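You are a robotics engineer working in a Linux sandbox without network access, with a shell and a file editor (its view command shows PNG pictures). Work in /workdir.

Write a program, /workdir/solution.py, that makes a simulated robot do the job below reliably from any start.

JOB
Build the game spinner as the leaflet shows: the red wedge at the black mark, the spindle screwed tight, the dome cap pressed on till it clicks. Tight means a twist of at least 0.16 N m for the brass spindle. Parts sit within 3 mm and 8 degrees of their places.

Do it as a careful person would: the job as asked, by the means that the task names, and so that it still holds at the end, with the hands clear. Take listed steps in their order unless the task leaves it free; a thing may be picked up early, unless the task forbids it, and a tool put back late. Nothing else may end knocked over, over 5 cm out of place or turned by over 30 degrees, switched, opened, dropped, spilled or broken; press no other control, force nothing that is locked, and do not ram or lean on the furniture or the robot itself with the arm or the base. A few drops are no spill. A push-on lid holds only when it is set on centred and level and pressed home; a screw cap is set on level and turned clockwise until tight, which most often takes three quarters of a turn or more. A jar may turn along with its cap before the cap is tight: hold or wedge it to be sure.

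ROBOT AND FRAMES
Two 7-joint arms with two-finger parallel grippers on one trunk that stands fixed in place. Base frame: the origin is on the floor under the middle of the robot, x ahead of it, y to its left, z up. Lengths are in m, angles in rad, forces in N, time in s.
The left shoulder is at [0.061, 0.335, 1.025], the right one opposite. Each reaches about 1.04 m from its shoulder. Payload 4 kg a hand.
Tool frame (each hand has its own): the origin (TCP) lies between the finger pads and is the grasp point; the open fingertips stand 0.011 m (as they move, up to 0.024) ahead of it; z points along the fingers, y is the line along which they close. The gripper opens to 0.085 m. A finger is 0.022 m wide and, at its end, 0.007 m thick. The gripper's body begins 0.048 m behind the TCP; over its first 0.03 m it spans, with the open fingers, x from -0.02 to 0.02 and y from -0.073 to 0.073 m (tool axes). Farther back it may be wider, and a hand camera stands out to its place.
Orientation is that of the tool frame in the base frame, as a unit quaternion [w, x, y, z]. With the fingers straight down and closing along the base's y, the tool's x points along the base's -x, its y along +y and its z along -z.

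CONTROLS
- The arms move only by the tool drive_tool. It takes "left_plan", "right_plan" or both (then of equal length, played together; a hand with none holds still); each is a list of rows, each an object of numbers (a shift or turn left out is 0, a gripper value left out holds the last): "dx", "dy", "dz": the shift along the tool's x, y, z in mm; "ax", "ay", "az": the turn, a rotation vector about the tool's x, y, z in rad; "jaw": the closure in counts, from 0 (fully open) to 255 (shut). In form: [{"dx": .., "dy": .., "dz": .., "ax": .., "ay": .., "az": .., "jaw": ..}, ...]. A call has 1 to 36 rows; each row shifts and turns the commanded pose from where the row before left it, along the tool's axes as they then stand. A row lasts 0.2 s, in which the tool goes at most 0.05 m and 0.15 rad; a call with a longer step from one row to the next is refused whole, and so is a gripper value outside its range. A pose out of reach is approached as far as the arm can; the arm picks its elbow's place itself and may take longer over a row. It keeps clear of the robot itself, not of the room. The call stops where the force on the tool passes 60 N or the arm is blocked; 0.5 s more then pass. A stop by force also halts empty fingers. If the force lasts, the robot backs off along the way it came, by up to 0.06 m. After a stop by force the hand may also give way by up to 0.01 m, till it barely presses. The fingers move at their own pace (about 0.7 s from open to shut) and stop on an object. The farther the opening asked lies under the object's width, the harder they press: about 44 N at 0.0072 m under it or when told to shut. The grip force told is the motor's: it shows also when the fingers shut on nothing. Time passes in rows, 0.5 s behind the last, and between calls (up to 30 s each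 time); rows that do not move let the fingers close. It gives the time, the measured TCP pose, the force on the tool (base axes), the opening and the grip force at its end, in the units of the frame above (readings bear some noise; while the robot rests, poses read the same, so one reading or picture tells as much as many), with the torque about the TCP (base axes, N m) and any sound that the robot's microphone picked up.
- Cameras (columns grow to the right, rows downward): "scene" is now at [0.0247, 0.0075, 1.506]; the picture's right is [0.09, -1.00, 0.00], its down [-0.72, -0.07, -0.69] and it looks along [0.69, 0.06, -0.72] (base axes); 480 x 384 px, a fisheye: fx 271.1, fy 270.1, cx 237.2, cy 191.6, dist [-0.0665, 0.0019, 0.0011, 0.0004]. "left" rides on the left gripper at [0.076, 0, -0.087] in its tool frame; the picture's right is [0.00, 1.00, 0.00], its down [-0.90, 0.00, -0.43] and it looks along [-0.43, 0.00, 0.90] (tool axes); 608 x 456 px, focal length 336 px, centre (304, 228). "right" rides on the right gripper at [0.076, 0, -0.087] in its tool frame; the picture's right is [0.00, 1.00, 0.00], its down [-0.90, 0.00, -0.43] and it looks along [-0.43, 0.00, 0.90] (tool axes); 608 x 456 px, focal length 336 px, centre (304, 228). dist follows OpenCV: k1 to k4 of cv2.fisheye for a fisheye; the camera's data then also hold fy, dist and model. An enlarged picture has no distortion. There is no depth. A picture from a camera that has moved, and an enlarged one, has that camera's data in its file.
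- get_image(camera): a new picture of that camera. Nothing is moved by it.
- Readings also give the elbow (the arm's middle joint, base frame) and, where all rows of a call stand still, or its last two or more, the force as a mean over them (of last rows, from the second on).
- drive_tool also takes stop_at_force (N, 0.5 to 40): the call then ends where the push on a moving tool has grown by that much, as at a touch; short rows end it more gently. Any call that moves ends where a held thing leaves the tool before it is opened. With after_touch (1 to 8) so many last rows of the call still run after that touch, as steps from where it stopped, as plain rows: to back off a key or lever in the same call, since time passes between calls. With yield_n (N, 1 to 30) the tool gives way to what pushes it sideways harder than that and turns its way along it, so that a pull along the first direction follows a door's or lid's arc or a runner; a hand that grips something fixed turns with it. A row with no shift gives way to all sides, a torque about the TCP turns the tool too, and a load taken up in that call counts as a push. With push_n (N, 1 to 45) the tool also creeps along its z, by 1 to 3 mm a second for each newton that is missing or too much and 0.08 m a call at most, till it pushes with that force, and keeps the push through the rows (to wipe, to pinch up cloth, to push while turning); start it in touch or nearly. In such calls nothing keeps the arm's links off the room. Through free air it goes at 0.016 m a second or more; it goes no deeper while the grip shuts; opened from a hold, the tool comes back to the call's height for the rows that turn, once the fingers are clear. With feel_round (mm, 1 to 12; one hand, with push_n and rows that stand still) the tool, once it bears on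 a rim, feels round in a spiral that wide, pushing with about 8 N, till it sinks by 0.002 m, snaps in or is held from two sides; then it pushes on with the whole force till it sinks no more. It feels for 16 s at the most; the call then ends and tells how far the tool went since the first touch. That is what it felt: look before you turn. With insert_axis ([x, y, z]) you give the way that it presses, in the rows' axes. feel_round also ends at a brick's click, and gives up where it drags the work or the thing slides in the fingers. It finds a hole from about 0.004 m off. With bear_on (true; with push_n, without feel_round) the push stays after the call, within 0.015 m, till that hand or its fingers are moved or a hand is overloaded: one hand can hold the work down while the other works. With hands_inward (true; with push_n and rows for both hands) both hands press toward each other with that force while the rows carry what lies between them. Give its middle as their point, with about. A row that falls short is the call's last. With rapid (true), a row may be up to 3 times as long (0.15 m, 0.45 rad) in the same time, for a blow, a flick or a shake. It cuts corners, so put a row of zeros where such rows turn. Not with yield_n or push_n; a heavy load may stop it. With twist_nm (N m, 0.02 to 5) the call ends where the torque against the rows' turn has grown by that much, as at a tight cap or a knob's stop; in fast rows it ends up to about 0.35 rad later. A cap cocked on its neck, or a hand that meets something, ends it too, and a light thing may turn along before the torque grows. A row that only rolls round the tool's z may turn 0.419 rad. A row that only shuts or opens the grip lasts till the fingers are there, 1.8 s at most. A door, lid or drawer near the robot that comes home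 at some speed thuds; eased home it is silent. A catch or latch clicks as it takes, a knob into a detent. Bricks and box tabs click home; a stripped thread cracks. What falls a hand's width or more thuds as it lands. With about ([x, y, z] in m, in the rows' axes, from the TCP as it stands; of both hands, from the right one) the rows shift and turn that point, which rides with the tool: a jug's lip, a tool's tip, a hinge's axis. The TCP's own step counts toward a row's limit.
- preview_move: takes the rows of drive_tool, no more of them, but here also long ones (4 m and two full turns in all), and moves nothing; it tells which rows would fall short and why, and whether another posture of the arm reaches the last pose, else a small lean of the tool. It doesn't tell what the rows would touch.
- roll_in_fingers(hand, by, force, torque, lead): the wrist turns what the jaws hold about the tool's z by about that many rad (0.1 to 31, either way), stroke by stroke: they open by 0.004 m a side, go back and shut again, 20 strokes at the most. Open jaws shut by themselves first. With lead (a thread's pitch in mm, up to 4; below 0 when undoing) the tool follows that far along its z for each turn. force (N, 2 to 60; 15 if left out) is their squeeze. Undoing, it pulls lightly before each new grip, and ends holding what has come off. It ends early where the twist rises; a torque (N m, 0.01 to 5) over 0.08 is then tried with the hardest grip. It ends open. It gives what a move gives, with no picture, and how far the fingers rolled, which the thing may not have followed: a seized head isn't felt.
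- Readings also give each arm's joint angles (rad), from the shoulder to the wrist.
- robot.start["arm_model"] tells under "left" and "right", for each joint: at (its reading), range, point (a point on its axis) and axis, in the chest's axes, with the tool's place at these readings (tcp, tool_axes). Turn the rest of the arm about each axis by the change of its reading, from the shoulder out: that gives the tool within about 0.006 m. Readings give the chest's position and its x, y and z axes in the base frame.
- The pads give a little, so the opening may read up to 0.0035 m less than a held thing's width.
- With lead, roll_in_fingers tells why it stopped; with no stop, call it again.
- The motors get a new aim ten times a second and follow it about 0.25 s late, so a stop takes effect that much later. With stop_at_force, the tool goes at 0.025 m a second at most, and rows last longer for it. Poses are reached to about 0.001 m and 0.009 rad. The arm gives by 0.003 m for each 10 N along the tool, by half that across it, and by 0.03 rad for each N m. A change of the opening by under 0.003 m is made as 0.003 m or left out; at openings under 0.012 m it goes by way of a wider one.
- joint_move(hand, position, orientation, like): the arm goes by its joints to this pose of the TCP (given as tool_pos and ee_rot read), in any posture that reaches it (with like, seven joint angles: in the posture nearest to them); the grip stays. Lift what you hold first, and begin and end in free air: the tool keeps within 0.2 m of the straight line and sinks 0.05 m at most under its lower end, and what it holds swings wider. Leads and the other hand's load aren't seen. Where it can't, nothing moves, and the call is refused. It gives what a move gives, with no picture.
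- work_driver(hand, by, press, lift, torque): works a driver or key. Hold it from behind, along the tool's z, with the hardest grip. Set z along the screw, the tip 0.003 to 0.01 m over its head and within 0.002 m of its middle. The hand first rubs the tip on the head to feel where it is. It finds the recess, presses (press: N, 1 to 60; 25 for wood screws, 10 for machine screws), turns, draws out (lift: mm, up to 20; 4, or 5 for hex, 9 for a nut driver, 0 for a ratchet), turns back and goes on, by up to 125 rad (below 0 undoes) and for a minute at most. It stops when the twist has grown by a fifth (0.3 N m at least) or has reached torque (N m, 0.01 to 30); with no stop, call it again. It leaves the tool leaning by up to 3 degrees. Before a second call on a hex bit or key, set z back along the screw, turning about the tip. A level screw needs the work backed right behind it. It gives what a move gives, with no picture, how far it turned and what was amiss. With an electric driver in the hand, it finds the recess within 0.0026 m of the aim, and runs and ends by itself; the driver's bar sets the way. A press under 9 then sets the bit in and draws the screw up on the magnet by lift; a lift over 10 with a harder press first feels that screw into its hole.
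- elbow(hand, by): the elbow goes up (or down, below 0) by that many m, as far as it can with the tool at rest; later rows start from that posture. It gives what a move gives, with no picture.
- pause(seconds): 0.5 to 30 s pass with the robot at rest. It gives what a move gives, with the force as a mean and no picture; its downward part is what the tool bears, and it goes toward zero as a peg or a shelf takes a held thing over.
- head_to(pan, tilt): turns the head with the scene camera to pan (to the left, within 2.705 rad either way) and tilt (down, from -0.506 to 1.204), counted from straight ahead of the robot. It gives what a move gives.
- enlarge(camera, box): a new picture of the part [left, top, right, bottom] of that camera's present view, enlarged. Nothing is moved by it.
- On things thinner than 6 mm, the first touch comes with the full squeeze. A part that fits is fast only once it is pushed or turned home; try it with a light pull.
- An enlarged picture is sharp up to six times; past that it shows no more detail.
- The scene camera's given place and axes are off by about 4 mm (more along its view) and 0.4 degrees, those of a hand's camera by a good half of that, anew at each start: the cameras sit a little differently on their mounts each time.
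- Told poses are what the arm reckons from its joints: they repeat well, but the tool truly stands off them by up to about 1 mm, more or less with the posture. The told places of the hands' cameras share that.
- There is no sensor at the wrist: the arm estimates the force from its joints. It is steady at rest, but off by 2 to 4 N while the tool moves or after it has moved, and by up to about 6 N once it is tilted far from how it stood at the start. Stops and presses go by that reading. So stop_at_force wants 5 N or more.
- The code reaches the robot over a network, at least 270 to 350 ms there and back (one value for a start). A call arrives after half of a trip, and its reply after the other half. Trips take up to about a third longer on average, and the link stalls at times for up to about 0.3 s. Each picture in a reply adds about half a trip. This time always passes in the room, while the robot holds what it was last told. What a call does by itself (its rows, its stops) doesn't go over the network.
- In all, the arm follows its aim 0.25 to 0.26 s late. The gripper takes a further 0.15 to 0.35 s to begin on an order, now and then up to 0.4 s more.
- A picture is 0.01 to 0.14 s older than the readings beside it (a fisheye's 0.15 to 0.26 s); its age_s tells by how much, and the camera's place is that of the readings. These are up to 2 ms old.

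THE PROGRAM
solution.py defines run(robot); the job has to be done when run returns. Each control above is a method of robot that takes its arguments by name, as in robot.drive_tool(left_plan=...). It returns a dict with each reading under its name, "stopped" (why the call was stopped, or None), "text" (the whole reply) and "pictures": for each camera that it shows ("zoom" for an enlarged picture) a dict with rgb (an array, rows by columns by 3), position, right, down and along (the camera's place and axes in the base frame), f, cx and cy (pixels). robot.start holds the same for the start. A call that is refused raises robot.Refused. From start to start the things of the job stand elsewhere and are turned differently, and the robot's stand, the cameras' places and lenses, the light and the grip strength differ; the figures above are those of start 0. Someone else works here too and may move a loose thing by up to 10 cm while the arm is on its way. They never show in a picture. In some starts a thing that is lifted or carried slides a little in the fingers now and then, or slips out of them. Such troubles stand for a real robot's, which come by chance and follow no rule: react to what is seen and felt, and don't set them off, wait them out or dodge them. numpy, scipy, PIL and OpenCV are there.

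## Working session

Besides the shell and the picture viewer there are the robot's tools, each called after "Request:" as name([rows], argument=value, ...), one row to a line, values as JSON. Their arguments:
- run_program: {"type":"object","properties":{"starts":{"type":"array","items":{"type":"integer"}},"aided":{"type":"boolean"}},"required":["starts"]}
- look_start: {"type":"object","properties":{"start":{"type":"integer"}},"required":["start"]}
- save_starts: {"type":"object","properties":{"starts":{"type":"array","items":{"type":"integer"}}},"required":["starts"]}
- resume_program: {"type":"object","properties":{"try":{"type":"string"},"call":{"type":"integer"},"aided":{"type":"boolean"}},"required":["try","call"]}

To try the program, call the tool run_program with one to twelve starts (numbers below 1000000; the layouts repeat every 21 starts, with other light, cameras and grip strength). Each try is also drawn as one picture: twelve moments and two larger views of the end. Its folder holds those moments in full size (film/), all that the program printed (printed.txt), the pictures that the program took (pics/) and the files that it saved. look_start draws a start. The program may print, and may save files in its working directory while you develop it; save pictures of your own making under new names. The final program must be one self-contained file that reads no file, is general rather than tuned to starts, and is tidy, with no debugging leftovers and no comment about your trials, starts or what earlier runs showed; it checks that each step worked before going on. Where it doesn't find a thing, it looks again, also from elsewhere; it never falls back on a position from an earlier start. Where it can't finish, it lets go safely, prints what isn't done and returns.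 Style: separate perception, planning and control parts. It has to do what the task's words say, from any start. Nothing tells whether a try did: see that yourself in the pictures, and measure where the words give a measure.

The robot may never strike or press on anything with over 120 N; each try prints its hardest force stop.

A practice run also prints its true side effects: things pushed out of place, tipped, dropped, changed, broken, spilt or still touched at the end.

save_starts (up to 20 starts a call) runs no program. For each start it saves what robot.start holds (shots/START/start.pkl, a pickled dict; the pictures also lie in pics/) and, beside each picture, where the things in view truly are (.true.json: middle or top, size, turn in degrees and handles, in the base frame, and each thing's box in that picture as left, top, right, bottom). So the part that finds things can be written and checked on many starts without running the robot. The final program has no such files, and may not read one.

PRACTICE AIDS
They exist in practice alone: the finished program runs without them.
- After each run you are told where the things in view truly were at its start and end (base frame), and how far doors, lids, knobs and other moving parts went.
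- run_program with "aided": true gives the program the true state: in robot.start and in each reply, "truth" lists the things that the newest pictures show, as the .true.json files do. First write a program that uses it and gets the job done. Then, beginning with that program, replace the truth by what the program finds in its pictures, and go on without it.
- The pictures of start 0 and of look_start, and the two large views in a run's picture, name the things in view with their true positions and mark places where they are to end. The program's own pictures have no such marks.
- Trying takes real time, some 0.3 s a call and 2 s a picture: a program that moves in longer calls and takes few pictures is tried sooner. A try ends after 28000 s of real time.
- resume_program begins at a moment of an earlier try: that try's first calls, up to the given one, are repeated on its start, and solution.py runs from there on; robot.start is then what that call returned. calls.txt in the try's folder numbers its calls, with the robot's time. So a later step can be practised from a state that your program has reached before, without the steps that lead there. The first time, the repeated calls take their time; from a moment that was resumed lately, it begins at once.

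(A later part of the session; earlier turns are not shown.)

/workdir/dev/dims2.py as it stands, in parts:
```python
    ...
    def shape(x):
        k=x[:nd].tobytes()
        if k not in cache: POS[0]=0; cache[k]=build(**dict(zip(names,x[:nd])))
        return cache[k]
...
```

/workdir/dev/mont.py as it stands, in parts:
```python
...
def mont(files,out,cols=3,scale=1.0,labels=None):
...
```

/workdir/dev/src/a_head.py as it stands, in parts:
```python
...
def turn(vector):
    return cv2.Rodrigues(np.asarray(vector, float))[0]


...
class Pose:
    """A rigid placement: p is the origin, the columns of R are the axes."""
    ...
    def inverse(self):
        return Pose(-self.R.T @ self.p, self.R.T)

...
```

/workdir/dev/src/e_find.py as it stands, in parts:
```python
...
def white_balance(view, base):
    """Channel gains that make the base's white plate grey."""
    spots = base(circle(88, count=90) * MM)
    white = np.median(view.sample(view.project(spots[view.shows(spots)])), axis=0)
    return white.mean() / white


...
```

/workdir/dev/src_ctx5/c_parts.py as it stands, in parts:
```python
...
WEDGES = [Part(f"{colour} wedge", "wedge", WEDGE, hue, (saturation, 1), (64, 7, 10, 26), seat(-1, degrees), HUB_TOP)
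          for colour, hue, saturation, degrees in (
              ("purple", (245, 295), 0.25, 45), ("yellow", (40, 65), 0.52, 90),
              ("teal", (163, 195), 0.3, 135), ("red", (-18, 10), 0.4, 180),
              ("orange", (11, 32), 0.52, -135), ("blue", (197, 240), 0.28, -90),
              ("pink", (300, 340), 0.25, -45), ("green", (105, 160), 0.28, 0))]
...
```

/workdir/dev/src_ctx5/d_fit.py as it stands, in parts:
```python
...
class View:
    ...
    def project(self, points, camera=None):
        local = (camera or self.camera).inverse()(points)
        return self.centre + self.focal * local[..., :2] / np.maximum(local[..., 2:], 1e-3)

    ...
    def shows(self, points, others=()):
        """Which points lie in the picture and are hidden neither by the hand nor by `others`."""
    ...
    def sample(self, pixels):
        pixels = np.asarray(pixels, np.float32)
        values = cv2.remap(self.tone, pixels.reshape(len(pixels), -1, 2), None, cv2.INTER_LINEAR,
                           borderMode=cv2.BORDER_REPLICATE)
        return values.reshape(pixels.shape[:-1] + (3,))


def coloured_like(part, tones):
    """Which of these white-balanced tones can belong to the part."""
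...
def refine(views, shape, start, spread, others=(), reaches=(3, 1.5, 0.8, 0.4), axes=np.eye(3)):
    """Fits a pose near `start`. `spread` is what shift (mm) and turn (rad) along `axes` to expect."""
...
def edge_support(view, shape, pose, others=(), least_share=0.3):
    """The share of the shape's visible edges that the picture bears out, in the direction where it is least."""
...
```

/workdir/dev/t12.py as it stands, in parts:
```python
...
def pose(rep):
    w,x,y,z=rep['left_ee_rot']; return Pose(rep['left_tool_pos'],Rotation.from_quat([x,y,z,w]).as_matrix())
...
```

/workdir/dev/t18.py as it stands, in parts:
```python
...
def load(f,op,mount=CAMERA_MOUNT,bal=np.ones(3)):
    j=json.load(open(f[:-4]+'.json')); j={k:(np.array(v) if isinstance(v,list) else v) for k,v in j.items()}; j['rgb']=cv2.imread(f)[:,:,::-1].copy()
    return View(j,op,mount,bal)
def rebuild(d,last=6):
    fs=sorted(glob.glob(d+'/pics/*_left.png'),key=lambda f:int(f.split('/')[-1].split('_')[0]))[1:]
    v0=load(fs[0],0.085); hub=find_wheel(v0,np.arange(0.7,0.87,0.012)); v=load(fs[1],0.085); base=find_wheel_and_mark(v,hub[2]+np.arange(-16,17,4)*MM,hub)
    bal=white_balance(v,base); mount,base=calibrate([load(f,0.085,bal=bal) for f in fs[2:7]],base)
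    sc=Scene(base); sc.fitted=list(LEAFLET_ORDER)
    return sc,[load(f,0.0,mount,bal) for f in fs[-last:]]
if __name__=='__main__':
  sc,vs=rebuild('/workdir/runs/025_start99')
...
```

Request:
run_program(starts=[106,107,108,109,110,113,119,121,122,124,126,133])

```text
start 106: the program ran to its end; ended at 995 s after 378 calls; force stops 0; side effects: none; picture: runs/028_start106/film.png
truly, at the start (base frame, m): spinner base middle [0.595, 0.37, 0.783], turned -90.0 degrees; red game wedge middle [0.587, 0.542, 0.774], turned -90.0 degrees; teal game wedge middle [0.692, 0.198, 0.774], turned -90.0 degrees; yellow game wedge middle [0.587, 0.102, 0.774], turned -90.0 degrees; purple game wedge middle [0.692, 0.638, 0.774], turned -90.0 degrees; green game wedge middle [0.692, 0.102, 0.774], turned -90.0 degrees; pink game wedge middle [0.587, 0.198, 0.774], turned -90.0 degrees; blue game wedge middle [0.692, 0.542, 0.774], turned -90.0 degrees; orange game wedge middle [0.587, 0.638, 0.774], turned -90.0 degrees; nylon bush middle [0.408, 0.431, 0.755], turned 105.0 degrees; spinner arrow middle [0.48, 0.592, 0.767], turned -90.0 degrees; top collar middle [0.291, 0.363, 0.754], turned 122.0 degrees; brass spindle middle [0.322, 0.399, 0.763], turned -158.0 degrees; dome cap middle [0.33, 0.266, 0.76], turned -139.0 degrees; spinner board middle [0.59, 0.37, 0.755], turned -90.0 degrees
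truly, at the end (base frame, m): spinner base middle [0.595, 0.369, 0.783], turned -90.0 degrees; red game wedge middle [0.547, 0.369, 0.796], turned 90.0 degrees; teal game wedge middle [0.564, 0.41, 0.796], turned 45.0 degrees; yellow game wedge middle [0.606, 0.427, 0.796], turned 0.0 degrees; purple game wedge middle [0.646, 0.41, 0.796], turned -45.0 degrees; green game wedge middle [0.663, 0.369, 0.796], turned -90.0 degrees; pink game wedge middle [0.647, 0.328, 0.796], turned -135.0 degrees; blue game wedge middle [0.606, 0.311, 0.796], turned -180.0 degrees; orange game wedge middle [0.565, 0.329, 0.796], turned 135.0 degrees; nylon bush middle [0.606, 0.369, 0.82], turned 102.0 degrees; spinner arrow middle [0.605, 0.369, 0.831], turned -90.0 degrees; top collar middle [0.606, 0.37, 0.842], turned 62.0 degrees; brass spindle middle [0.605, 0.369, 0.825], turned -61.0 degrees; dome cap middle [0.605, 0.369, 0.86], turned 130.0 degrees; spinner board middle [0.59, 0.37, 0.755], turned -90.0 degrees; spinner leaflet middle [0.857, 0.406, 0.883], turned -89.0 degrees

start 107: the program ran to its end; ended at 999 s after 370 calls; force stops 0; side effects: none; picture: runs/028_start107/film.png
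truly, at the start (base frame, m): spinner base middle [0.66, 0.359, 0.783], turned -90.0 degrees; red game wedge middle [0.614, 0.538, 0.774], turned -97.0 degrees; teal game wedge middle [0.757, 0.187, 0.774], turned -90.0 degrees; yellow game wedge middle [0.652, 0.091, 0.774], turned -90.0 degrees; purple game wedge middle [0.757, 0.627, 0.774], turned -90.0 degrees; green game wedge middle [0.757, 0.091, 0.774], turned -90.0 degrees; pink game wedge middle [0.652, 0.187, 0.774], turned -90.0 degrees; blue game wedge middle [0.757, 0.531, 0.774], turned -90.0 degrees; orange game wedge middle [0.652, 0.627, 0.774], turned -90.0 degrees; nylon bush middle [0.434, 0.307, 0.755], turned -159.0 degrees; spinner arrow middle [0.545, 0.581, 0.767], turned -90.0 degrees; top collar middle [0.545, 0.114, 0.765], turned -90.0 degrees; brass spindle middle [0.444, 0.259, 0.763], turned -1.0 degrees; dome cap middle [0.439, 0.204, 0.76], turned -38.0 degrees; spinner board middle [0.655, 0.359, 0.755], turned -90.0 degrees
truly, at the end (base frame, m): spinner base middle [0.661, 0.359, 0.783], turned -90.0 degrees; red game wedge middle [0.612, 0.359, 0.796], turned 89.0 degrees; teal game wedge middle [0.63, 0.4, 0.796], turned 44.0 degrees; yellow game wedge middle [0.671, 0.417, 0.796], turned 0.0 degrees; purple game wedge middle [0.712, 0.399, 0.796], turned -45.0 degrees; green game wedge middle [0.728, 0.359, 0.796], turned -90.0 degrees; pink game wedge middle [0.712, 0.318, 0.796], turned -135.0 degrees; blue game wedge middle [0.671, 0.301, 0.796], turned 180.0 degrees; orange game wedge middle [0.629, 0.318, 0.796], turned 134.0 degrees; nylon bush middle [0.671, 0.359, 0.82], turned -144.0 degrees; spinner arrow middle [0.671, 0.359, 0.831], turned -90.0 degrees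; top collar middle [0.67, 0.359, 0.842], turned -59.0 degrees; brass spindle middle [0.671, 0.359, 0.825], turned 120.0 degrees; dome cap middle [0.671, 0.359, 0.86], turned -8.0 degrees; spinner board middle [0.655, 0.359, 0.755], turned -90.0 degrees; spinner leaflet middle [0.923, 0.382, 0.883], turned -90.0 degrees

start 108: the program ran to its end; ended at 911 s after 348 calls; force stops 0; side effects: none; picture: runs/028_start108/film.png
truly, at the start (base frame, m): spinner base middle [0.645, 0.37, 0.783], turned -90.0 degrees; red game wedge middle [0.637, 0.542, 0.774], turned -90.0 degrees; teal game wedge middle [0.742, 0.198, 0.774], turned -90.0 degrees; yellow game wedge middle [0.637, 0.102, 0.774], turned -90.0 degrees; purple game wedge middle [0.728, 0.635, 0.774], turned -171.0 degrees; green game wedge middle [0.742, 0.102, 0.774], turned -90.0 degrees; pink game wedge middle [0.637, 0.198, 0.774], turned -90.0 degrees; blue game wedge middle [0.742, 0.542, 0.774], turned -90.0 degrees; orange game wedge middle [0.637, 0.638, 0.774], turned -90.0 degrees; nylon bush middle [0.428, 0.309, 0.755], turned 38.0 degrees; spinner arrow middle [0.53, 0.592, 0.767], turned -90.0 degrees; top collar middle [0.402, 0.254, 0.754], turned 85.0 degrees; brass spindle middle [0.445, 0.19, 0.763], turned 79.0 degrees; dome cap middle [0.372, 0.199, 0.76], turned 103.0 degrees; spinner board middle [0.64, 0.37, 0.755], turned -90.0 degrees
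truly, at the end (base frame, m): spinner base middle [0.645, 0.37, 0.783], turned -90.0 degrees; red game wedge middle [0.597, 0.371, 0.796], turned 90.0 degrees; teal game wedge middle [0.614, 0.412, 0.796], turned 45.0 degrees; yellow game wedge middle [0.655, 0.428, 0.796], turned 0.0 degrees; purple game wedge middle [0.696, 0.411, 0.796], turned -45.0 degrees; green game wedge middle [0.713, 0.37, 0.796], turned -90.0 degrees; pink game wedge middle [0.696, 0.33, 0.796], turned -135.0 degrees; blue game wedge middle [0.655, 0.313, 0.796], turned 180.0 degrees; orange game wedge middle [0.613, 0.33, 0.796], turned 135.0 degrees; nylon bush middle [0.656, 0.37, 0.82], turned 54.0 degrees; spinner arrow middle [0.656, 0.37, 0.831], turned -90.0 degrees; top collar middle [0.655, 0.37, 0.842], turned 115.0 degrees; brass spindle middle [0.655, 0.37, 0.825], turned 88.0 degrees; dome cap middle [0.655, 0.37, 0.86], turned 147.0 degrees; spinner board middle [0.64, 0.37, 0.755], turned -90.0 degrees; spinner leaflet middle [0.928, 0.401, 0.883], turned -89.0 degrees

start 109: the program ran to its end; ended at 1197 s after 432 calls; force stops 0; side effects: none; picture: runs/028_start109/film.png
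truly, at the start (base frame, m): spinner base middle [0.614, 0.363, 0.783], turned -91.0 degrees; red game wedge middle [0.581, 0.544, 0.774], turned -87.0 degrees; teal game wedge middle [0.708, 0.189, 0.774], turned -91.0 degrees; yellow game wedge middle [0.602, 0.095, 0.774], turned -91.0 degrees; purple game wedge middle [0.715, 0.629, 0.774], turned -91.0 degrees; green game wedge middle [0.707, 0.093, 0.774], turned -91.0 degrees; pink game wedge middle [0.603, 0.191, 0.774], turned -91.0 degrees; blue game wedge middle [0.714, 0.533, 0.774], turned -91.0 degrees; orange game wedge middle [0.61, 0.631, 0.774], turned -91.0 degrees; nylon bush middle [0.385, 0.336, 0.755], turned 10.0 degrees; spinner arrow middle [0.503, 0.586, 0.767], turned -91.0 degrees; top collar middle [0.325, 0.228, 0.754], turned 177.0 degrees; brass spindle middle [0.421, 0.258, 0.763], turned 164.0 degrees; dome cap middle [0.278, 0.206, 0.76], turned 131.0 degrees; spinner board middle [0.609, 0.363, 0.755], turned -91.0 degrees
truly, at the end (base frame, m): spinner base middle [0.613, 0.362, 0.783], turned -91.0 degrees; red game wedge middle [0.565, 0.363, 0.796], turned 89.0 degrees; teal game wedge middle [0.583, 0.404, 0.796], turned 44.0 degrees; yellow game wedge middle [0.624, 0.42, 0.796], turned 0.0 degrees; purple game wedge middle [0.665, 0.403, 0.796], turned -46.0 degrees; green game wedge middle [0.681, 0.361, 0.796], turned -90.0 degrees; pink game wedge middle [0.663, 0.32, 0.796], turned -136.0 degrees; blue game wedge middle [0.621, 0.303, 0.796], turned 179.0 degrees; orange game wedge middle [0.581, 0.321, 0.796], turned 134.0 degrees; nylon bush middle [0.624, 0.362, 0.82], turned 22.0 degrees; spinner arrow middle [0.624, 0.362, 0.831], turned -91.0 degrees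; top collar middle [0.623, 0.361, 0.842], turned 101.0 degrees; brass spindle middle [0.623, 0.362, 0.825], turned -37.0 degrees; dome cap middle [0.623, 0.362, 0.86], turned 24.0 degrees; spinner board middle [0.609, 0.363, 0.755], turned -91.0 degrees; spinner leaflet middle [0.884, 0.37, 0.883], turned -90.0 degrees
Trying again: the spindle has left the fingers.
Trying again: the spindle is no longer where it was.
Trying again: the spindle has left the fingers.

start 110: the program ran to its end; ended at 993 s after 372 calls; force stops 0; side effects: none; picture: runs/028_start110/film.png
truly, at the start (base frame, m): spinner base middle [0.645, 0.37, 0.783], turned -90.0 degrees; red game wedge middle [0.637, 0.542, 0.774], turned -90.0 degrees; teal game wedge middle [0.742, 0.198, 0.774], turned -90.0 degrees; yellow game wedge middle [0.637, 0.102, 0.774], turned -90.0 degrees; purple game wedge middle [0.742, 0.638, 0.774], turned -90.0 degrees; green game wedge middle [0.742, 0.102, 0.774], turned -90.0 degrees; pink game wedge middle [0.637, 0.198, 0.774], turned -90.0 degrees; blue game wedge middle [0.742, 0.542, 0.774], turned -90.0 degrees; orange game wedge middle [0.637, 0.638, 0.774], turned -90.0 degrees; nylon bush middle [0.452, 0.37, 0.755], turned 149.0 degrees; spinner arrow middle [0.53, 0.592, 0.767], turned -90.0 degrees; top collar middle [0.421, 0.306, 0.754], turned -170.0 degrees; brass spindle middle [0.437, 0.144, 0.763], turned 87.0 degrees; dome cap middle [0.53, 0.079, 0.771], turned -90.0 degrees; spinner board middle [0.64, 0.37, 0.755], turned -90.0 degrees
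truly, at the end (base frame, m): spinner base middle [0.645, 0.371, 0.783], turned -90.0 degrees; red game wedge middle [0.597, 0.371, 0.796], turned 90.0 degrees; teal game wedge middle [0.615, 0.411, 0.796], turned 45.0 degrees; yellow game wedge middle [0.656, 0.429, 0.796], turned 0.0 degrees; purple game wedge middle [0.696, 0.412, 0.796], turned -45.0 degrees; green game wedge middle [0.714, 0.371, 0.796], turned -90.0 degrees; pink game wedge middle [0.697, 0.33, 0.796], turned -135.0 degrees; blue game wedge middle [0.655, 0.313, 0.796], turned 179.0 degrees; orange game wedge middle [0.614, 0.33, 0.796], turned 135.0 degrees; nylon bush middle [0.655, 0.371, 0.82], turned 149.0 degrees; spinner arrow middle [0.655, 0.371, 0.831], turned -90.0 degrees; top collar middle [0.655, 0.371, 0.842], turned -155.0 degrees; brass spindle middle [0.655, 0.371, 0.825], turned 91.0 degrees; dome cap middle [0.655, 0.371, 0.86], turned -46.0 degrees; spinner board middle [0.64, 0.37, 0.755], turned -90.0 degrees; spinner leaflet middle [0.924, 0.427, 0.883], turned -92.0 degrees

start 113: the program ran to its end; ended at 1015 s after 379 calls; force stops 0; side effects: none; picture: runs/028_start113/film.png
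truly, at the start (base frame, m): spinner base middle [0.67, 0.359, 0.783], turned -91.0 degrees; red game wedge middle [0.665, 0.531, 0.774], turned -91.0 degrees; teal game wedge middle [0.764, 0.185, 0.774], turned -91.0 degrees; yellow game wedge middle [0.657, 0.091, 0.774], turned -91.0 degrees; purple game wedge middle [0.771, 0.625, 0.774], turned -91.0 degrees; green game wedge middle [0.762, 0.089, 0.774], turned -91.0 degrees; pink game wedge middle [0.659, 0.187, 0.774], turned -91.0 degrees; blue game wedge middle [0.77, 0.529, 0.774], turned -91.0 degrees; orange game wedge middle [0.667, 0.627, 0.774], turned -91.0 degrees; nylon bush middle [0.508, 0.313, 0.762], turned 144.0 degrees; spinner arrow middle [0.559, 0.583, 0.767], turned -91.0 degrees; top collar middle [0.457, 0.138, 0.754], turned 100.0 degrees; brass spindle middle [0.483, 0.183, 0.763], turned -53.0 degrees; dome cap middle [0.355, 0.159, 0.76], turned -28.0 degrees; spinner board middle [0.665, 0.359, 0.755], turned -91.0 degrees
truly, at the end (base frame, m): spinner base middle [0.67, 0.359, 0.783], turned -91.0 degrees; red game wedge middle [0.622, 0.359, 0.796], turned 89.0 degrees; teal game wedge middle [0.641, 0.4, 0.796], turned 44.0 degrees; yellow game wedge middle [0.681, 0.416, 0.796], turned -1.0 degrees; purple game wedge middle [0.722, 0.398, 0.796], turned -46.0 degrees; green game wedge middle [0.738, 0.357, 0.796], turned -91.0 degrees; pink game wedge middle [0.721, 0.317, 0.796], turned -136.0 degrees; blue game wedge middle [0.68, 0.301, 0.796], turned 179.0 degrees; orange game wedge middle [0.639, 0.318, 0.796], turned 134.0 degrees; nylon bush middle [0.681, 0.359, 0.82], turned 11.0 degrees; spinner arrow middle [0.681, 0.359, 0.831], turned -91.0 degrees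; top collar middle [0.68, 0.359, 0.842], turned 129.0 degrees; brass spindle middle [0.68, 0.359, 0.825], turned 125.0 degrees; dome cap middle [0.68, 0.359, 0.86], turned 16.0 degrees; spinner board middle [0.665, 0.359, 0.755], turned -91.0 degrees; spinner leaflet middle [0.934, 0.37, 0.883], turned -90.0 degrees

start 119: the program ran to its end; ended at 2384 s after 886 calls; force stops 0; side effects: none; picture: runs/028_start119/film.png
truly, at the start (base frame, m): spinner base middle [0.7, 0.366, 0.783], turned -91.0 degrees; red game wedge middle [0.695, 0.538, 0.774], turned -91.0 degrees; teal game wedge middle [0.795, 0.193, 0.774], turned -91.0 degrees; yellow game wedge middle [0.689, 0.098, 0.774], turned -91.0 degrees; purple game wedge middle [0.801, 0.633, 0.774], turned -91.0 degrees; green game wedge middle [0.794, 0.097, 0.774], turned -91.0 degrees; pink game wedge middle [0.69, 0.194, 0.774], turned -91.0 degrees; blue game wedge middle [0.8, 0.537, 0.774], turned -91.0 degrees; orange game wedge middle [0.696, 0.634, 0.774], turned -91.0 degrees; nylon bush middle [0.487, 0.311, 0.755], turned -174.0 degrees; spinner arrow middle [0.588, 0.59, 0.767], turned -91.0 degrees; top collar middle [0.452, 0.263, 0.754], turned -106.0 degrees; brass spindle middle [0.515, 0.303, 0.763], turned -176.0 degrees; dome cap middle [0.474, 0.084, 0.76], turned -42.0 degrees
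truly, at the end (base frame, m): spinner base middle [0.7, 0.366, 0.783], turned -91.0 degrees; red game wedge middle [0.695, 0.538, 0.774], turned -91.0 degrees; teal game wedge middle [0.795, 0.193, 0.774], turned -91.0 degrees; yellow game wedge middle [0.689, 0.098, 0.774], turned -91.0 degrees; purple game wedge middle [0.751, 0.406, 0.796], turned -45.0 degrees; green game wedge middle [0.794, 0.097, 0.774], turned -91.0 degrees; pink game wedge middle [0.69, 0.194, 0.774], turned -91.0 degrees; blue game wedge middle [0.8, 0.537, 0.774], turned -91.0 degrees; brass spindle middle [0.71, 0.366, 0.825], turned -91.0 degrees; dome cap middle [0.474, 0.084, 0.76], turned -42.0 degrees; spinner leaflet middle [0.984, 0.37, 0.883], turned -90.0 degrees; spinner board middle [0.695, 0.366, 0.755], turned -91.0 degrees
Trying again: the yellow wedge was not found.
Trying again: the yellow wedge was not found.
Trying again: the yellow wedge was not found.
Trying again: the yellow wedge was not found.
Trying again: the yellow wedge was not found.
Stopped: the yellow wedge was not found. Not done: fit the yellow wedge, fit the teal wedge, fit the red wedge, fit the orange wedge, fit the blue wedge, fit the pink wedge, fit the green wedge, fit the bush, fit the arrow, fit the collar, press on the dome cap, point the arrow, check the spinner.

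start 121: the program ran to its end; ended at 1051 s after 405 calls; force stops 0; side effects: none; picture: runs/028_start121/film.png
truly, at the start (base frame, m): spinner base middle [0.595, 0.37, 0.783], turned -90.0 degrees; red game wedge middle [0.587, 0.542, 0.774], turned -90.0 degrees; teal game wedge middle [0.692, 0.198, 0.774], turned -90.0 degrees; yellow game wedge middle [0.587, 0.102, 0.774], turned -90.0 degrees; purple game wedge middle [0.692, 0.638, 0.774], turned -90.0 degrees; green game wedge middle [0.692, 0.102, 0.774], turned -90.0 degrees; pink game wedge middle [0.587, 0.198, 0.774], turned -90.0 degrees; blue game wedge middle [0.692, 0.542, 0.774], turned -90.0 degrees; orange game wedge middle [0.587, 0.638, 0.774], turned -90.0 degrees; nylon bush middle [0.388, 0.373, 0.755], turned 101.0 degrees; spinner arrow middle [0.48, 0.592, 0.767], turned -90.0 degrees; top collar middle [0.43, 0.355, 0.76], turned 87.0 degrees; brass spindle middle [0.434, 0.291, 0.765], turned -150.0 degrees; dome cap middle [0.295, 0.249, 0.76], turned 177.0 degrees; spinner board middle [0.59, 0.37, 0.755], turned -90.0 degrees
truly, at the end (base frame, m): spinner base middle [0.594, 0.369, 0.783], turned -90.0 degrees; red game wedge middle [0.545, 0.369, 0.796], turned 89.0 degrees; teal game wedge middle [0.563, 0.411, 0.796], turned 45.0 degrees; yellow game wedge middle [0.604, 0.428, 0.796], turned 0.0 degrees; purple game wedge middle [0.645, 0.41, 0.796], turned -45.0 degrees; green game wedge middle [0.662, 0.37, 0.796], turned -90.0 degrees; pink game wedge middle [0.644, 0.329, 0.796], turned -135.0 degrees; blue game wedge middle [0.603, 0.312, 0.796], turned 180.0 degrees; orange game wedge middle [0.563, 0.329, 0.796], turned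 135.0 degrees; nylon bush middle [0.604, 0.369, 0.82], turned 116.0 degrees; spinner arrow middle [0.604, 0.369, 0.831], turned -90.0 degrees; top collar middle [0.604, 0.37, 0.842], turned 34.0 degrees; brass spindle middle [0.604, 0.369, 0.825], turned -69.0 degrees; dome cap middle [0.604, 0.369, 0.86], turned 55.0 degrees; spinner board middle [0.59, 0.37, 0.755], turned -90.0 degrees; spinner leaflet middle [0.865, 0.467, 0.883], turned -90.0 degrees

start 122: the program ran to its end; ended at 971 s after 379 calls; force stops 0; side effects: none; picture: runs/028_start122/film.png
truly, at the start (base frame, m): spinner base middle [0.695, 0.37, 0.783], turned -90.0 degrees; red game wedge middle [0.685, 0.538, 0.774], turned -169.0 degrees; teal game wedge middle [0.792, 0.198, 0.774], turned -90.0 degrees; yellow game wedge middle [0.687, 0.102, 0.774], turned -90.0 degrees; purple game wedge middle [0.792, 0.638, 0.774], turned -90.0 degrees; green game wedge middle [0.792, 0.102, 0.774], turned -90.0 degrees; pink game wedge middle [0.687, 0.198, 0.774], turned -90.0 degrees; blue game wedge middle [0.794, 0.545, 0.774], turned 100.0 degrees; orange game wedge middle [0.687, 0.638, 0.774], turned -90.0 degrees; nylon bush middle [0.534, 0.316, 0.762], turned -117.0 degrees; spinner arrow middle [0.58, 0.592, 0.767], turned -90.0 degrees; top collar middle [0.493, 0.149, 0.754], turned 144.0 degrees; brass spindle middle [0.453, 0.168, 0.763], turned -111.0 degrees; dome cap middle [0.58, 0.079, 0.771], turned -90.0 degrees; spinner board middle [0.69, 0.37, 0.755], turned -90.0 degrees
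truly, at the end (base frame, m): spinner base middle [0.695, 0.37, 0.783], turned -90.0 degrees; red game wedge middle [0.646, 0.37, 0.796], turned 90.0 degrees; teal game wedge middle [0.664, 0.411, 0.796], turned 45.0 degrees; yellow game wedge middle [0.704, 0.428, 0.796], turned 0.0 degrees; purple game wedge middle [0.746, 0.41, 0.796], turned -45.0 degrees; green game wedge middle [0.762, 0.37, 0.796], turned -90.0 degrees; pink game wedge middle [0.745, 0.329, 0.796], turned -135.0 degrees; blue game wedge middle [0.705, 0.312, 0.796], turned -180.0 degrees; orange game wedge middle [0.663, 0.329, 0.796], turned 135.0 degrees; nylon bush middle [0.705, 0.37, 0.82], turned 65.0 degrees; spinner arrow middle [0.704, 0.37, 0.832], turned -90.0 degrees; top collar middle [0.704, 0.37, 0.843], turned 173.0 degrees; brass spindle middle [0.705, 0.37, 0.825], turned 127.0 degrees; dome cap middle [0.705, 0.37, 0.86], turned -59.0 degrees; spinner board middle [0.69, 0.37, 0.755], turned -90.0 degrees; spinner leaflet middle [0.978, 0.395, 0.883], turned -90.0 degrees

start 124: the program ran to its end; ended at 1085 s after 398 calls; force stops 0; side effects: none; picture: runs/028_start124/film.png
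truly, at the start (base frame, m): spinner base middle [0.645, 0.37, 0.783], turned -90.0 degrees; red game wedge middle [0.601, 0.54, 0.774], turned -11.0 degrees; teal game wedge middle [0.742, 0.198, 0.774], turned -90.0 degrees; yellow game wedge middle [0.637, 0.102, 0.774], turned -90.0 degrees; purple game wedge middle [0.742, 0.638, 0.774], turned -90.0 degrees; green game wedge middle [0.742, 0.102, 0.774], turned -90.0 degrees; pink game wedge middle [0.637, 0.198, 0.774], turned -90.0 degrees; blue game wedge middle [0.742, 0.542, 0.774], turned -90.0 degrees; orange game wedge middle [0.637, 0.638, 0.774], turned -90.0 degrees; nylon bush middle [0.805, 0.286, 0.755], turned -86.0 degrees; spinner arrow middle [0.53, 0.592, 0.767], turned -90.0 degrees; top collar middle [0.458, 0.15, 0.754], turned -29.0 degrees; brass spindle middle [0.433, 0.243, 0.763], turned 136.0 degrees; dome cap middle [0.53, 0.079, 0.771], turned -90.0 degrees; spinner board middle [0.64, 0.37, 0.755], turned -90.0 degrees
truly, at the end (base frame, m): spinner base middle [0.646, 0.37, 0.783], turned -90.0 degrees; red game wedge middle [0.597, 0.371, 0.796], turned 90.0 degrees; teal game wedge middle [0.615, 0.41, 0.796], turned 45.0 degrees; yellow game wedge middle [0.656, 0.428, 0.796], turned 0.0 degrees; purple game wedge middle [0.697, 0.411, 0.796], turned -45.0 degrees; green game wedge middle [0.713, 0.37, 0.796], turned -90.0 degrees; pink game wedge middle [0.697, 0.329, 0.796], turned -135.0 degrees; blue game wedge middle [0.656, 0.312, 0.796], turned -180.0 degrees; orange game wedge middle [0.615, 0.329, 0.796], turned 135.0 degrees; nylon bush middle [0.656, 0.371, 0.82], turned 154.0 degrees; spinner arrow middle [0.656, 0.37, 0.831], turned -90.0 degrees;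 top collar middle [0.656, 0.37, 0.842], turned 0.0 degrees; brass spindle middle [0.656, 0.37, 0.825], turned 88.0 degrees; dome cap middle [0.656, 0.37, 0.86], turned -45.0 degrees; spinner board middle [0.64, 0.37, 0.755], turned -90.0 degrees; spinner leaflet middle [0.934, 0.37, 0.883], turned -90.0 degrees

start 126: the program ran to its end; ended at 1008 s after 378 calls; force stops 0; side effects: none; picture: runs/028_start126/film.png
truly, at the start (base frame, m): spinner base middle [0.695, 0.37, 0.783], turned -90.0 degrees; red game wedge middle [0.687, 0.542, 0.774], turned -90.0 degrees; teal game wedge middle [0.792, 0.198, 0.774], turned -90.0 degrees; yellow game wedge middle [0.687, 0.102, 0.774], turned -90.0 degrees; purple game wedge middle [0.792, 0.638, 0.774], turned -90.0 degrees; green game wedge middle [0.792, 0.102, 0.774], turned -90.0 degrees; pink game wedge middle [0.687, 0.198, 0.774], turned -90.0 degrees; blue game wedge middle [0.792, 0.542, 0.774], turned -90.0 degrees; orange game wedge middle [0.687, 0.638, 0.774], turned -90.0 degrees; nylon bush middle [0.534, 0.342, 0.762], turned -178.0 degrees; spinner arrow middle [0.58, 0.592, 0.767], turned -90.0 degrees; top collar middle [0.485, 0.187, 0.754], turned 148.0 degrees; brass spindle middle [0.58, 0.22, 0.795], turned -90.0 degrees; dome cap middle [0.388, 0.279, 0.76], turned 130.0 degrees; spinner board middle [0.69, 0.37, 0.755], turned -90.0 degrees
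truly, at the end (base frame, m): spinner base middle [0.695, 0.37, 0.783], turned -90.0 degrees; red game wedge middle [0.647, 0.37, 0.796], turned 89.0 degrees; teal game wedge middle [0.664, 0.411, 0.796], turned 45.0 degrees; yellow game wedge middle [0.705, 0.428, 0.796], turned 0.0 degrees; purple game wedge middle [0.746, 0.411, 0.796], turned -45.0 degrees; green game wedge middle [0.763, 0.37, 0.796], turned -90.0 degrees; pink game wedge middle [0.745, 0.329, 0.796], turned -135.0 degrees; blue game wedge middle [0.705, 0.311, 0.796], turned -180.0 degrees; orange game wedge middle [0.664, 0.329, 0.796], turned 135.0 degrees; nylon bush middle [0.705, 0.369, 0.82], turned 81.0 degrees; spinner arrow middle [0.704, 0.369, 0.831], turned -90.0 degrees; top collar middle [0.705, 0.37, 0.842], turned 177.0 degrees; brass spindle middle [0.705, 0.37, 0.825], turned -75.0 degrees; dome cap middle [0.705, 0.37, 0.86], turned 54.0 degrees; spinner board middle [0.69, 0.37, 0.755], turned -90.0 degrees; spinner leaflet middle [0.972, 0.398, 0.883], turned -87.0 degrees

start 133: the program ran to its end; ended at 1030 s after 389 calls; force stops 0; side effects: none; picture: runs/028_start133/film.png
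truly, at the start (base frame, m): spinner base middle [0.662, 0.365, 0.783], turned -91.0 degrees; red game wedge middle [0.658, 0.537, 0.774], turned -91.0 degrees; teal game wedge middle [0.754, 0.19, 0.774], turned -91.0 degrees; yellow game wedge middle [0.647, 0.097, 0.774], turned -91.0 degrees; purple game wedge middle [0.766, 0.63, 0.774], turned -91.0 degrees; green game wedge middle [0.752, 0.094, 0.774], turned -91.0 degrees; pink game wedge middle [0.649, 0.193, 0.774], turned -91.0 degrees; blue game wedge middle [0.763, 0.534, 0.774], turned -91.0 degrees; orange game wedge middle [0.661, 0.633, 0.774], turned -91.0 degrees; nylon bush middle [0.512, 0.338, 0.766], turned 40.0 degrees; spinner arrow middle [0.552, 0.589, 0.767], turned -91.0 degrees; top collar middle [0.435, 0.378, 0.754], turned 13.0 degrees; brass spindle middle [0.449, 0.213, 0.763], turned -126.0 degrees; dome cap middle [0.379, 0.101, 0.76], turned 3.0 degrees; spinner board middle [0.657, 0.365, 0.755], turned -91.0 degrees
truly, at the end (base frame, m): spinner base middle [0.662, 0.365, 0.783], turned -91.0 degrees; red game wedge middle [0.613, 0.366, 0.796], turned 88.0 degrees; teal game wedge middle [0.632, 0.408, 0.796], turned 44.0 degrees; yellow game wedge middle [0.672, 0.423, 0.796], turned -1.0 degrees; purple game wedge middle [0.713, 0.405, 0.796], turned -46.0 degrees; green game wedge middle [0.729, 0.364, 0.796], turned -92.0 degrees; pink game wedge middle [0.711, 0.323, 0.796], turned -136.0 degrees; blue game wedge middle [0.671, 0.307, 0.796], turned 179.0 degrees; orange game wedge middle [0.63, 0.326, 0.796], turned 133.0 degrees; nylon bush middle [0.672, 0.366, 0.82], turned -50.0 degrees; spinner arrow middle [0.672, 0.365, 0.831], turned -92.0 degrees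; top collar middle [0.672, 0.366, 0.842], turned 11.0 degrees; brass spindle middle [0.672, 0.365, 0.825], turned 90.0 degrees; dome cap middle [0.672, 0.365, 0.86], turned 47.0 degrees; spinner board middle [0.657, 0.365, 0.755], turned -91.0 degrees; spinner leaflet middle [0.934, 0.37, 0.883], turned -90.0 degrees
```

```bash
cd /workdir/dev; cat > t19.py <<'EOF'
from t18 import *
d='/workdir/runs/028_start119'; sc,_=rebuild(d); sc.fitted=[]
key=lambda f:int(f.split('/')[-1].split('_')[0])
fs=sorted(glob.glob(d+'/pics/*_left.png'),key=key)[1:]
bal=white_balance(load(fs[1],0.085),sc.base); mount=_[0].tool.inverse()@_[0].camera
part=WEDGES[1]; R=turn(np.radians(-1)*Z); pose=Pose(np.array([0.689,0.098,0.774])-R@part.shape.middle,R)
if __name__=='__main__':
  print(bal); ims=[];lab=[]; seen=set()
  for f in sorted(glob.glob(d+'/pics/*_left.png')+glob.glob(d+'/pics/*_zoom.png'),key=key)[1:330]:
    v=load(f,0.026,mount,bal); k=(tuple(v.camera.p.round(2)),'zoom' in f)
    if k in seen or not v.shows(pose(part.shape.corners)).all(): continue
    seen.add(k); p=refine([v],part.shape,pose,(3,3,0.5,0,0,0.05))
    t=v.sample(v.project(p(part.shape.body))); hsv=cv2.cvtColor(t[None],cv2.COLOR_RGB2HSV)[0]
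    b=v.sample(v.project(p(np.array([[0.03,0.035,0],[0.03,-0.035,0]])))); hb=cv2.cvtColor(b[None],cv2.COLOR_RGB2HSV)[0]
    print(f.split('/')[-1],'edge %.2f col %.2f'%(edge_support(v,part.shape,p),coloured_like(part,t).mean()),np.median(hsv,0).round(2),'board',hb.mean(0).round(2))
    if len(ims)<8: ims.append(cv2.imread(f)); lab.append(f.split('/')[-1])
  mont(ims,'m.png',4,0.6,lab)
EOF
python3 t19.py | head -24
```

```text
[1.046 1.002 0.956]
006_left.png edge 0.77 col 1.00 [45.64  0.61  1.07] board [34.44  0.29  1.01]
009_left.png edge 0.66 col 0.05 [43.9   0.46  1.12] board [34.1   0.26  1.04]
062_left.png edge 0.81 col 1.00 [46.76  0.82  1.04] board [34.99  0.33  1.01]
066_zoom.png edge 0.53 col 1.00 [48.04  0.82  1.06] board [35.98  0.31  1.  ]
166_left.png edge 0.76 col 0.09 [43.26  0.4   1.13] board [33.75  0.23  1.04]
173_left.png edge 0.82 col 1.00 [45.45  0.55  1.1 ] board [34.92  0.27  1.03]
296_left.png edge 0.72 col 1.00 [46.78  0.83  1.03] board [35.63  0.33  1.03]
297_zoom.png edge 0.81 col 1.00 [48.17  0.82  1.03] board [36.17  0.31  1.01]
454_left.png edge 0.71 col 1.00 [46.7   0.83  1.03] board [35.24  0.33  1.03]
455_zoom.png edge 0.81 col 1.00 [48.13  0.82  1.03] board [36.17  0.31  1.01]
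```

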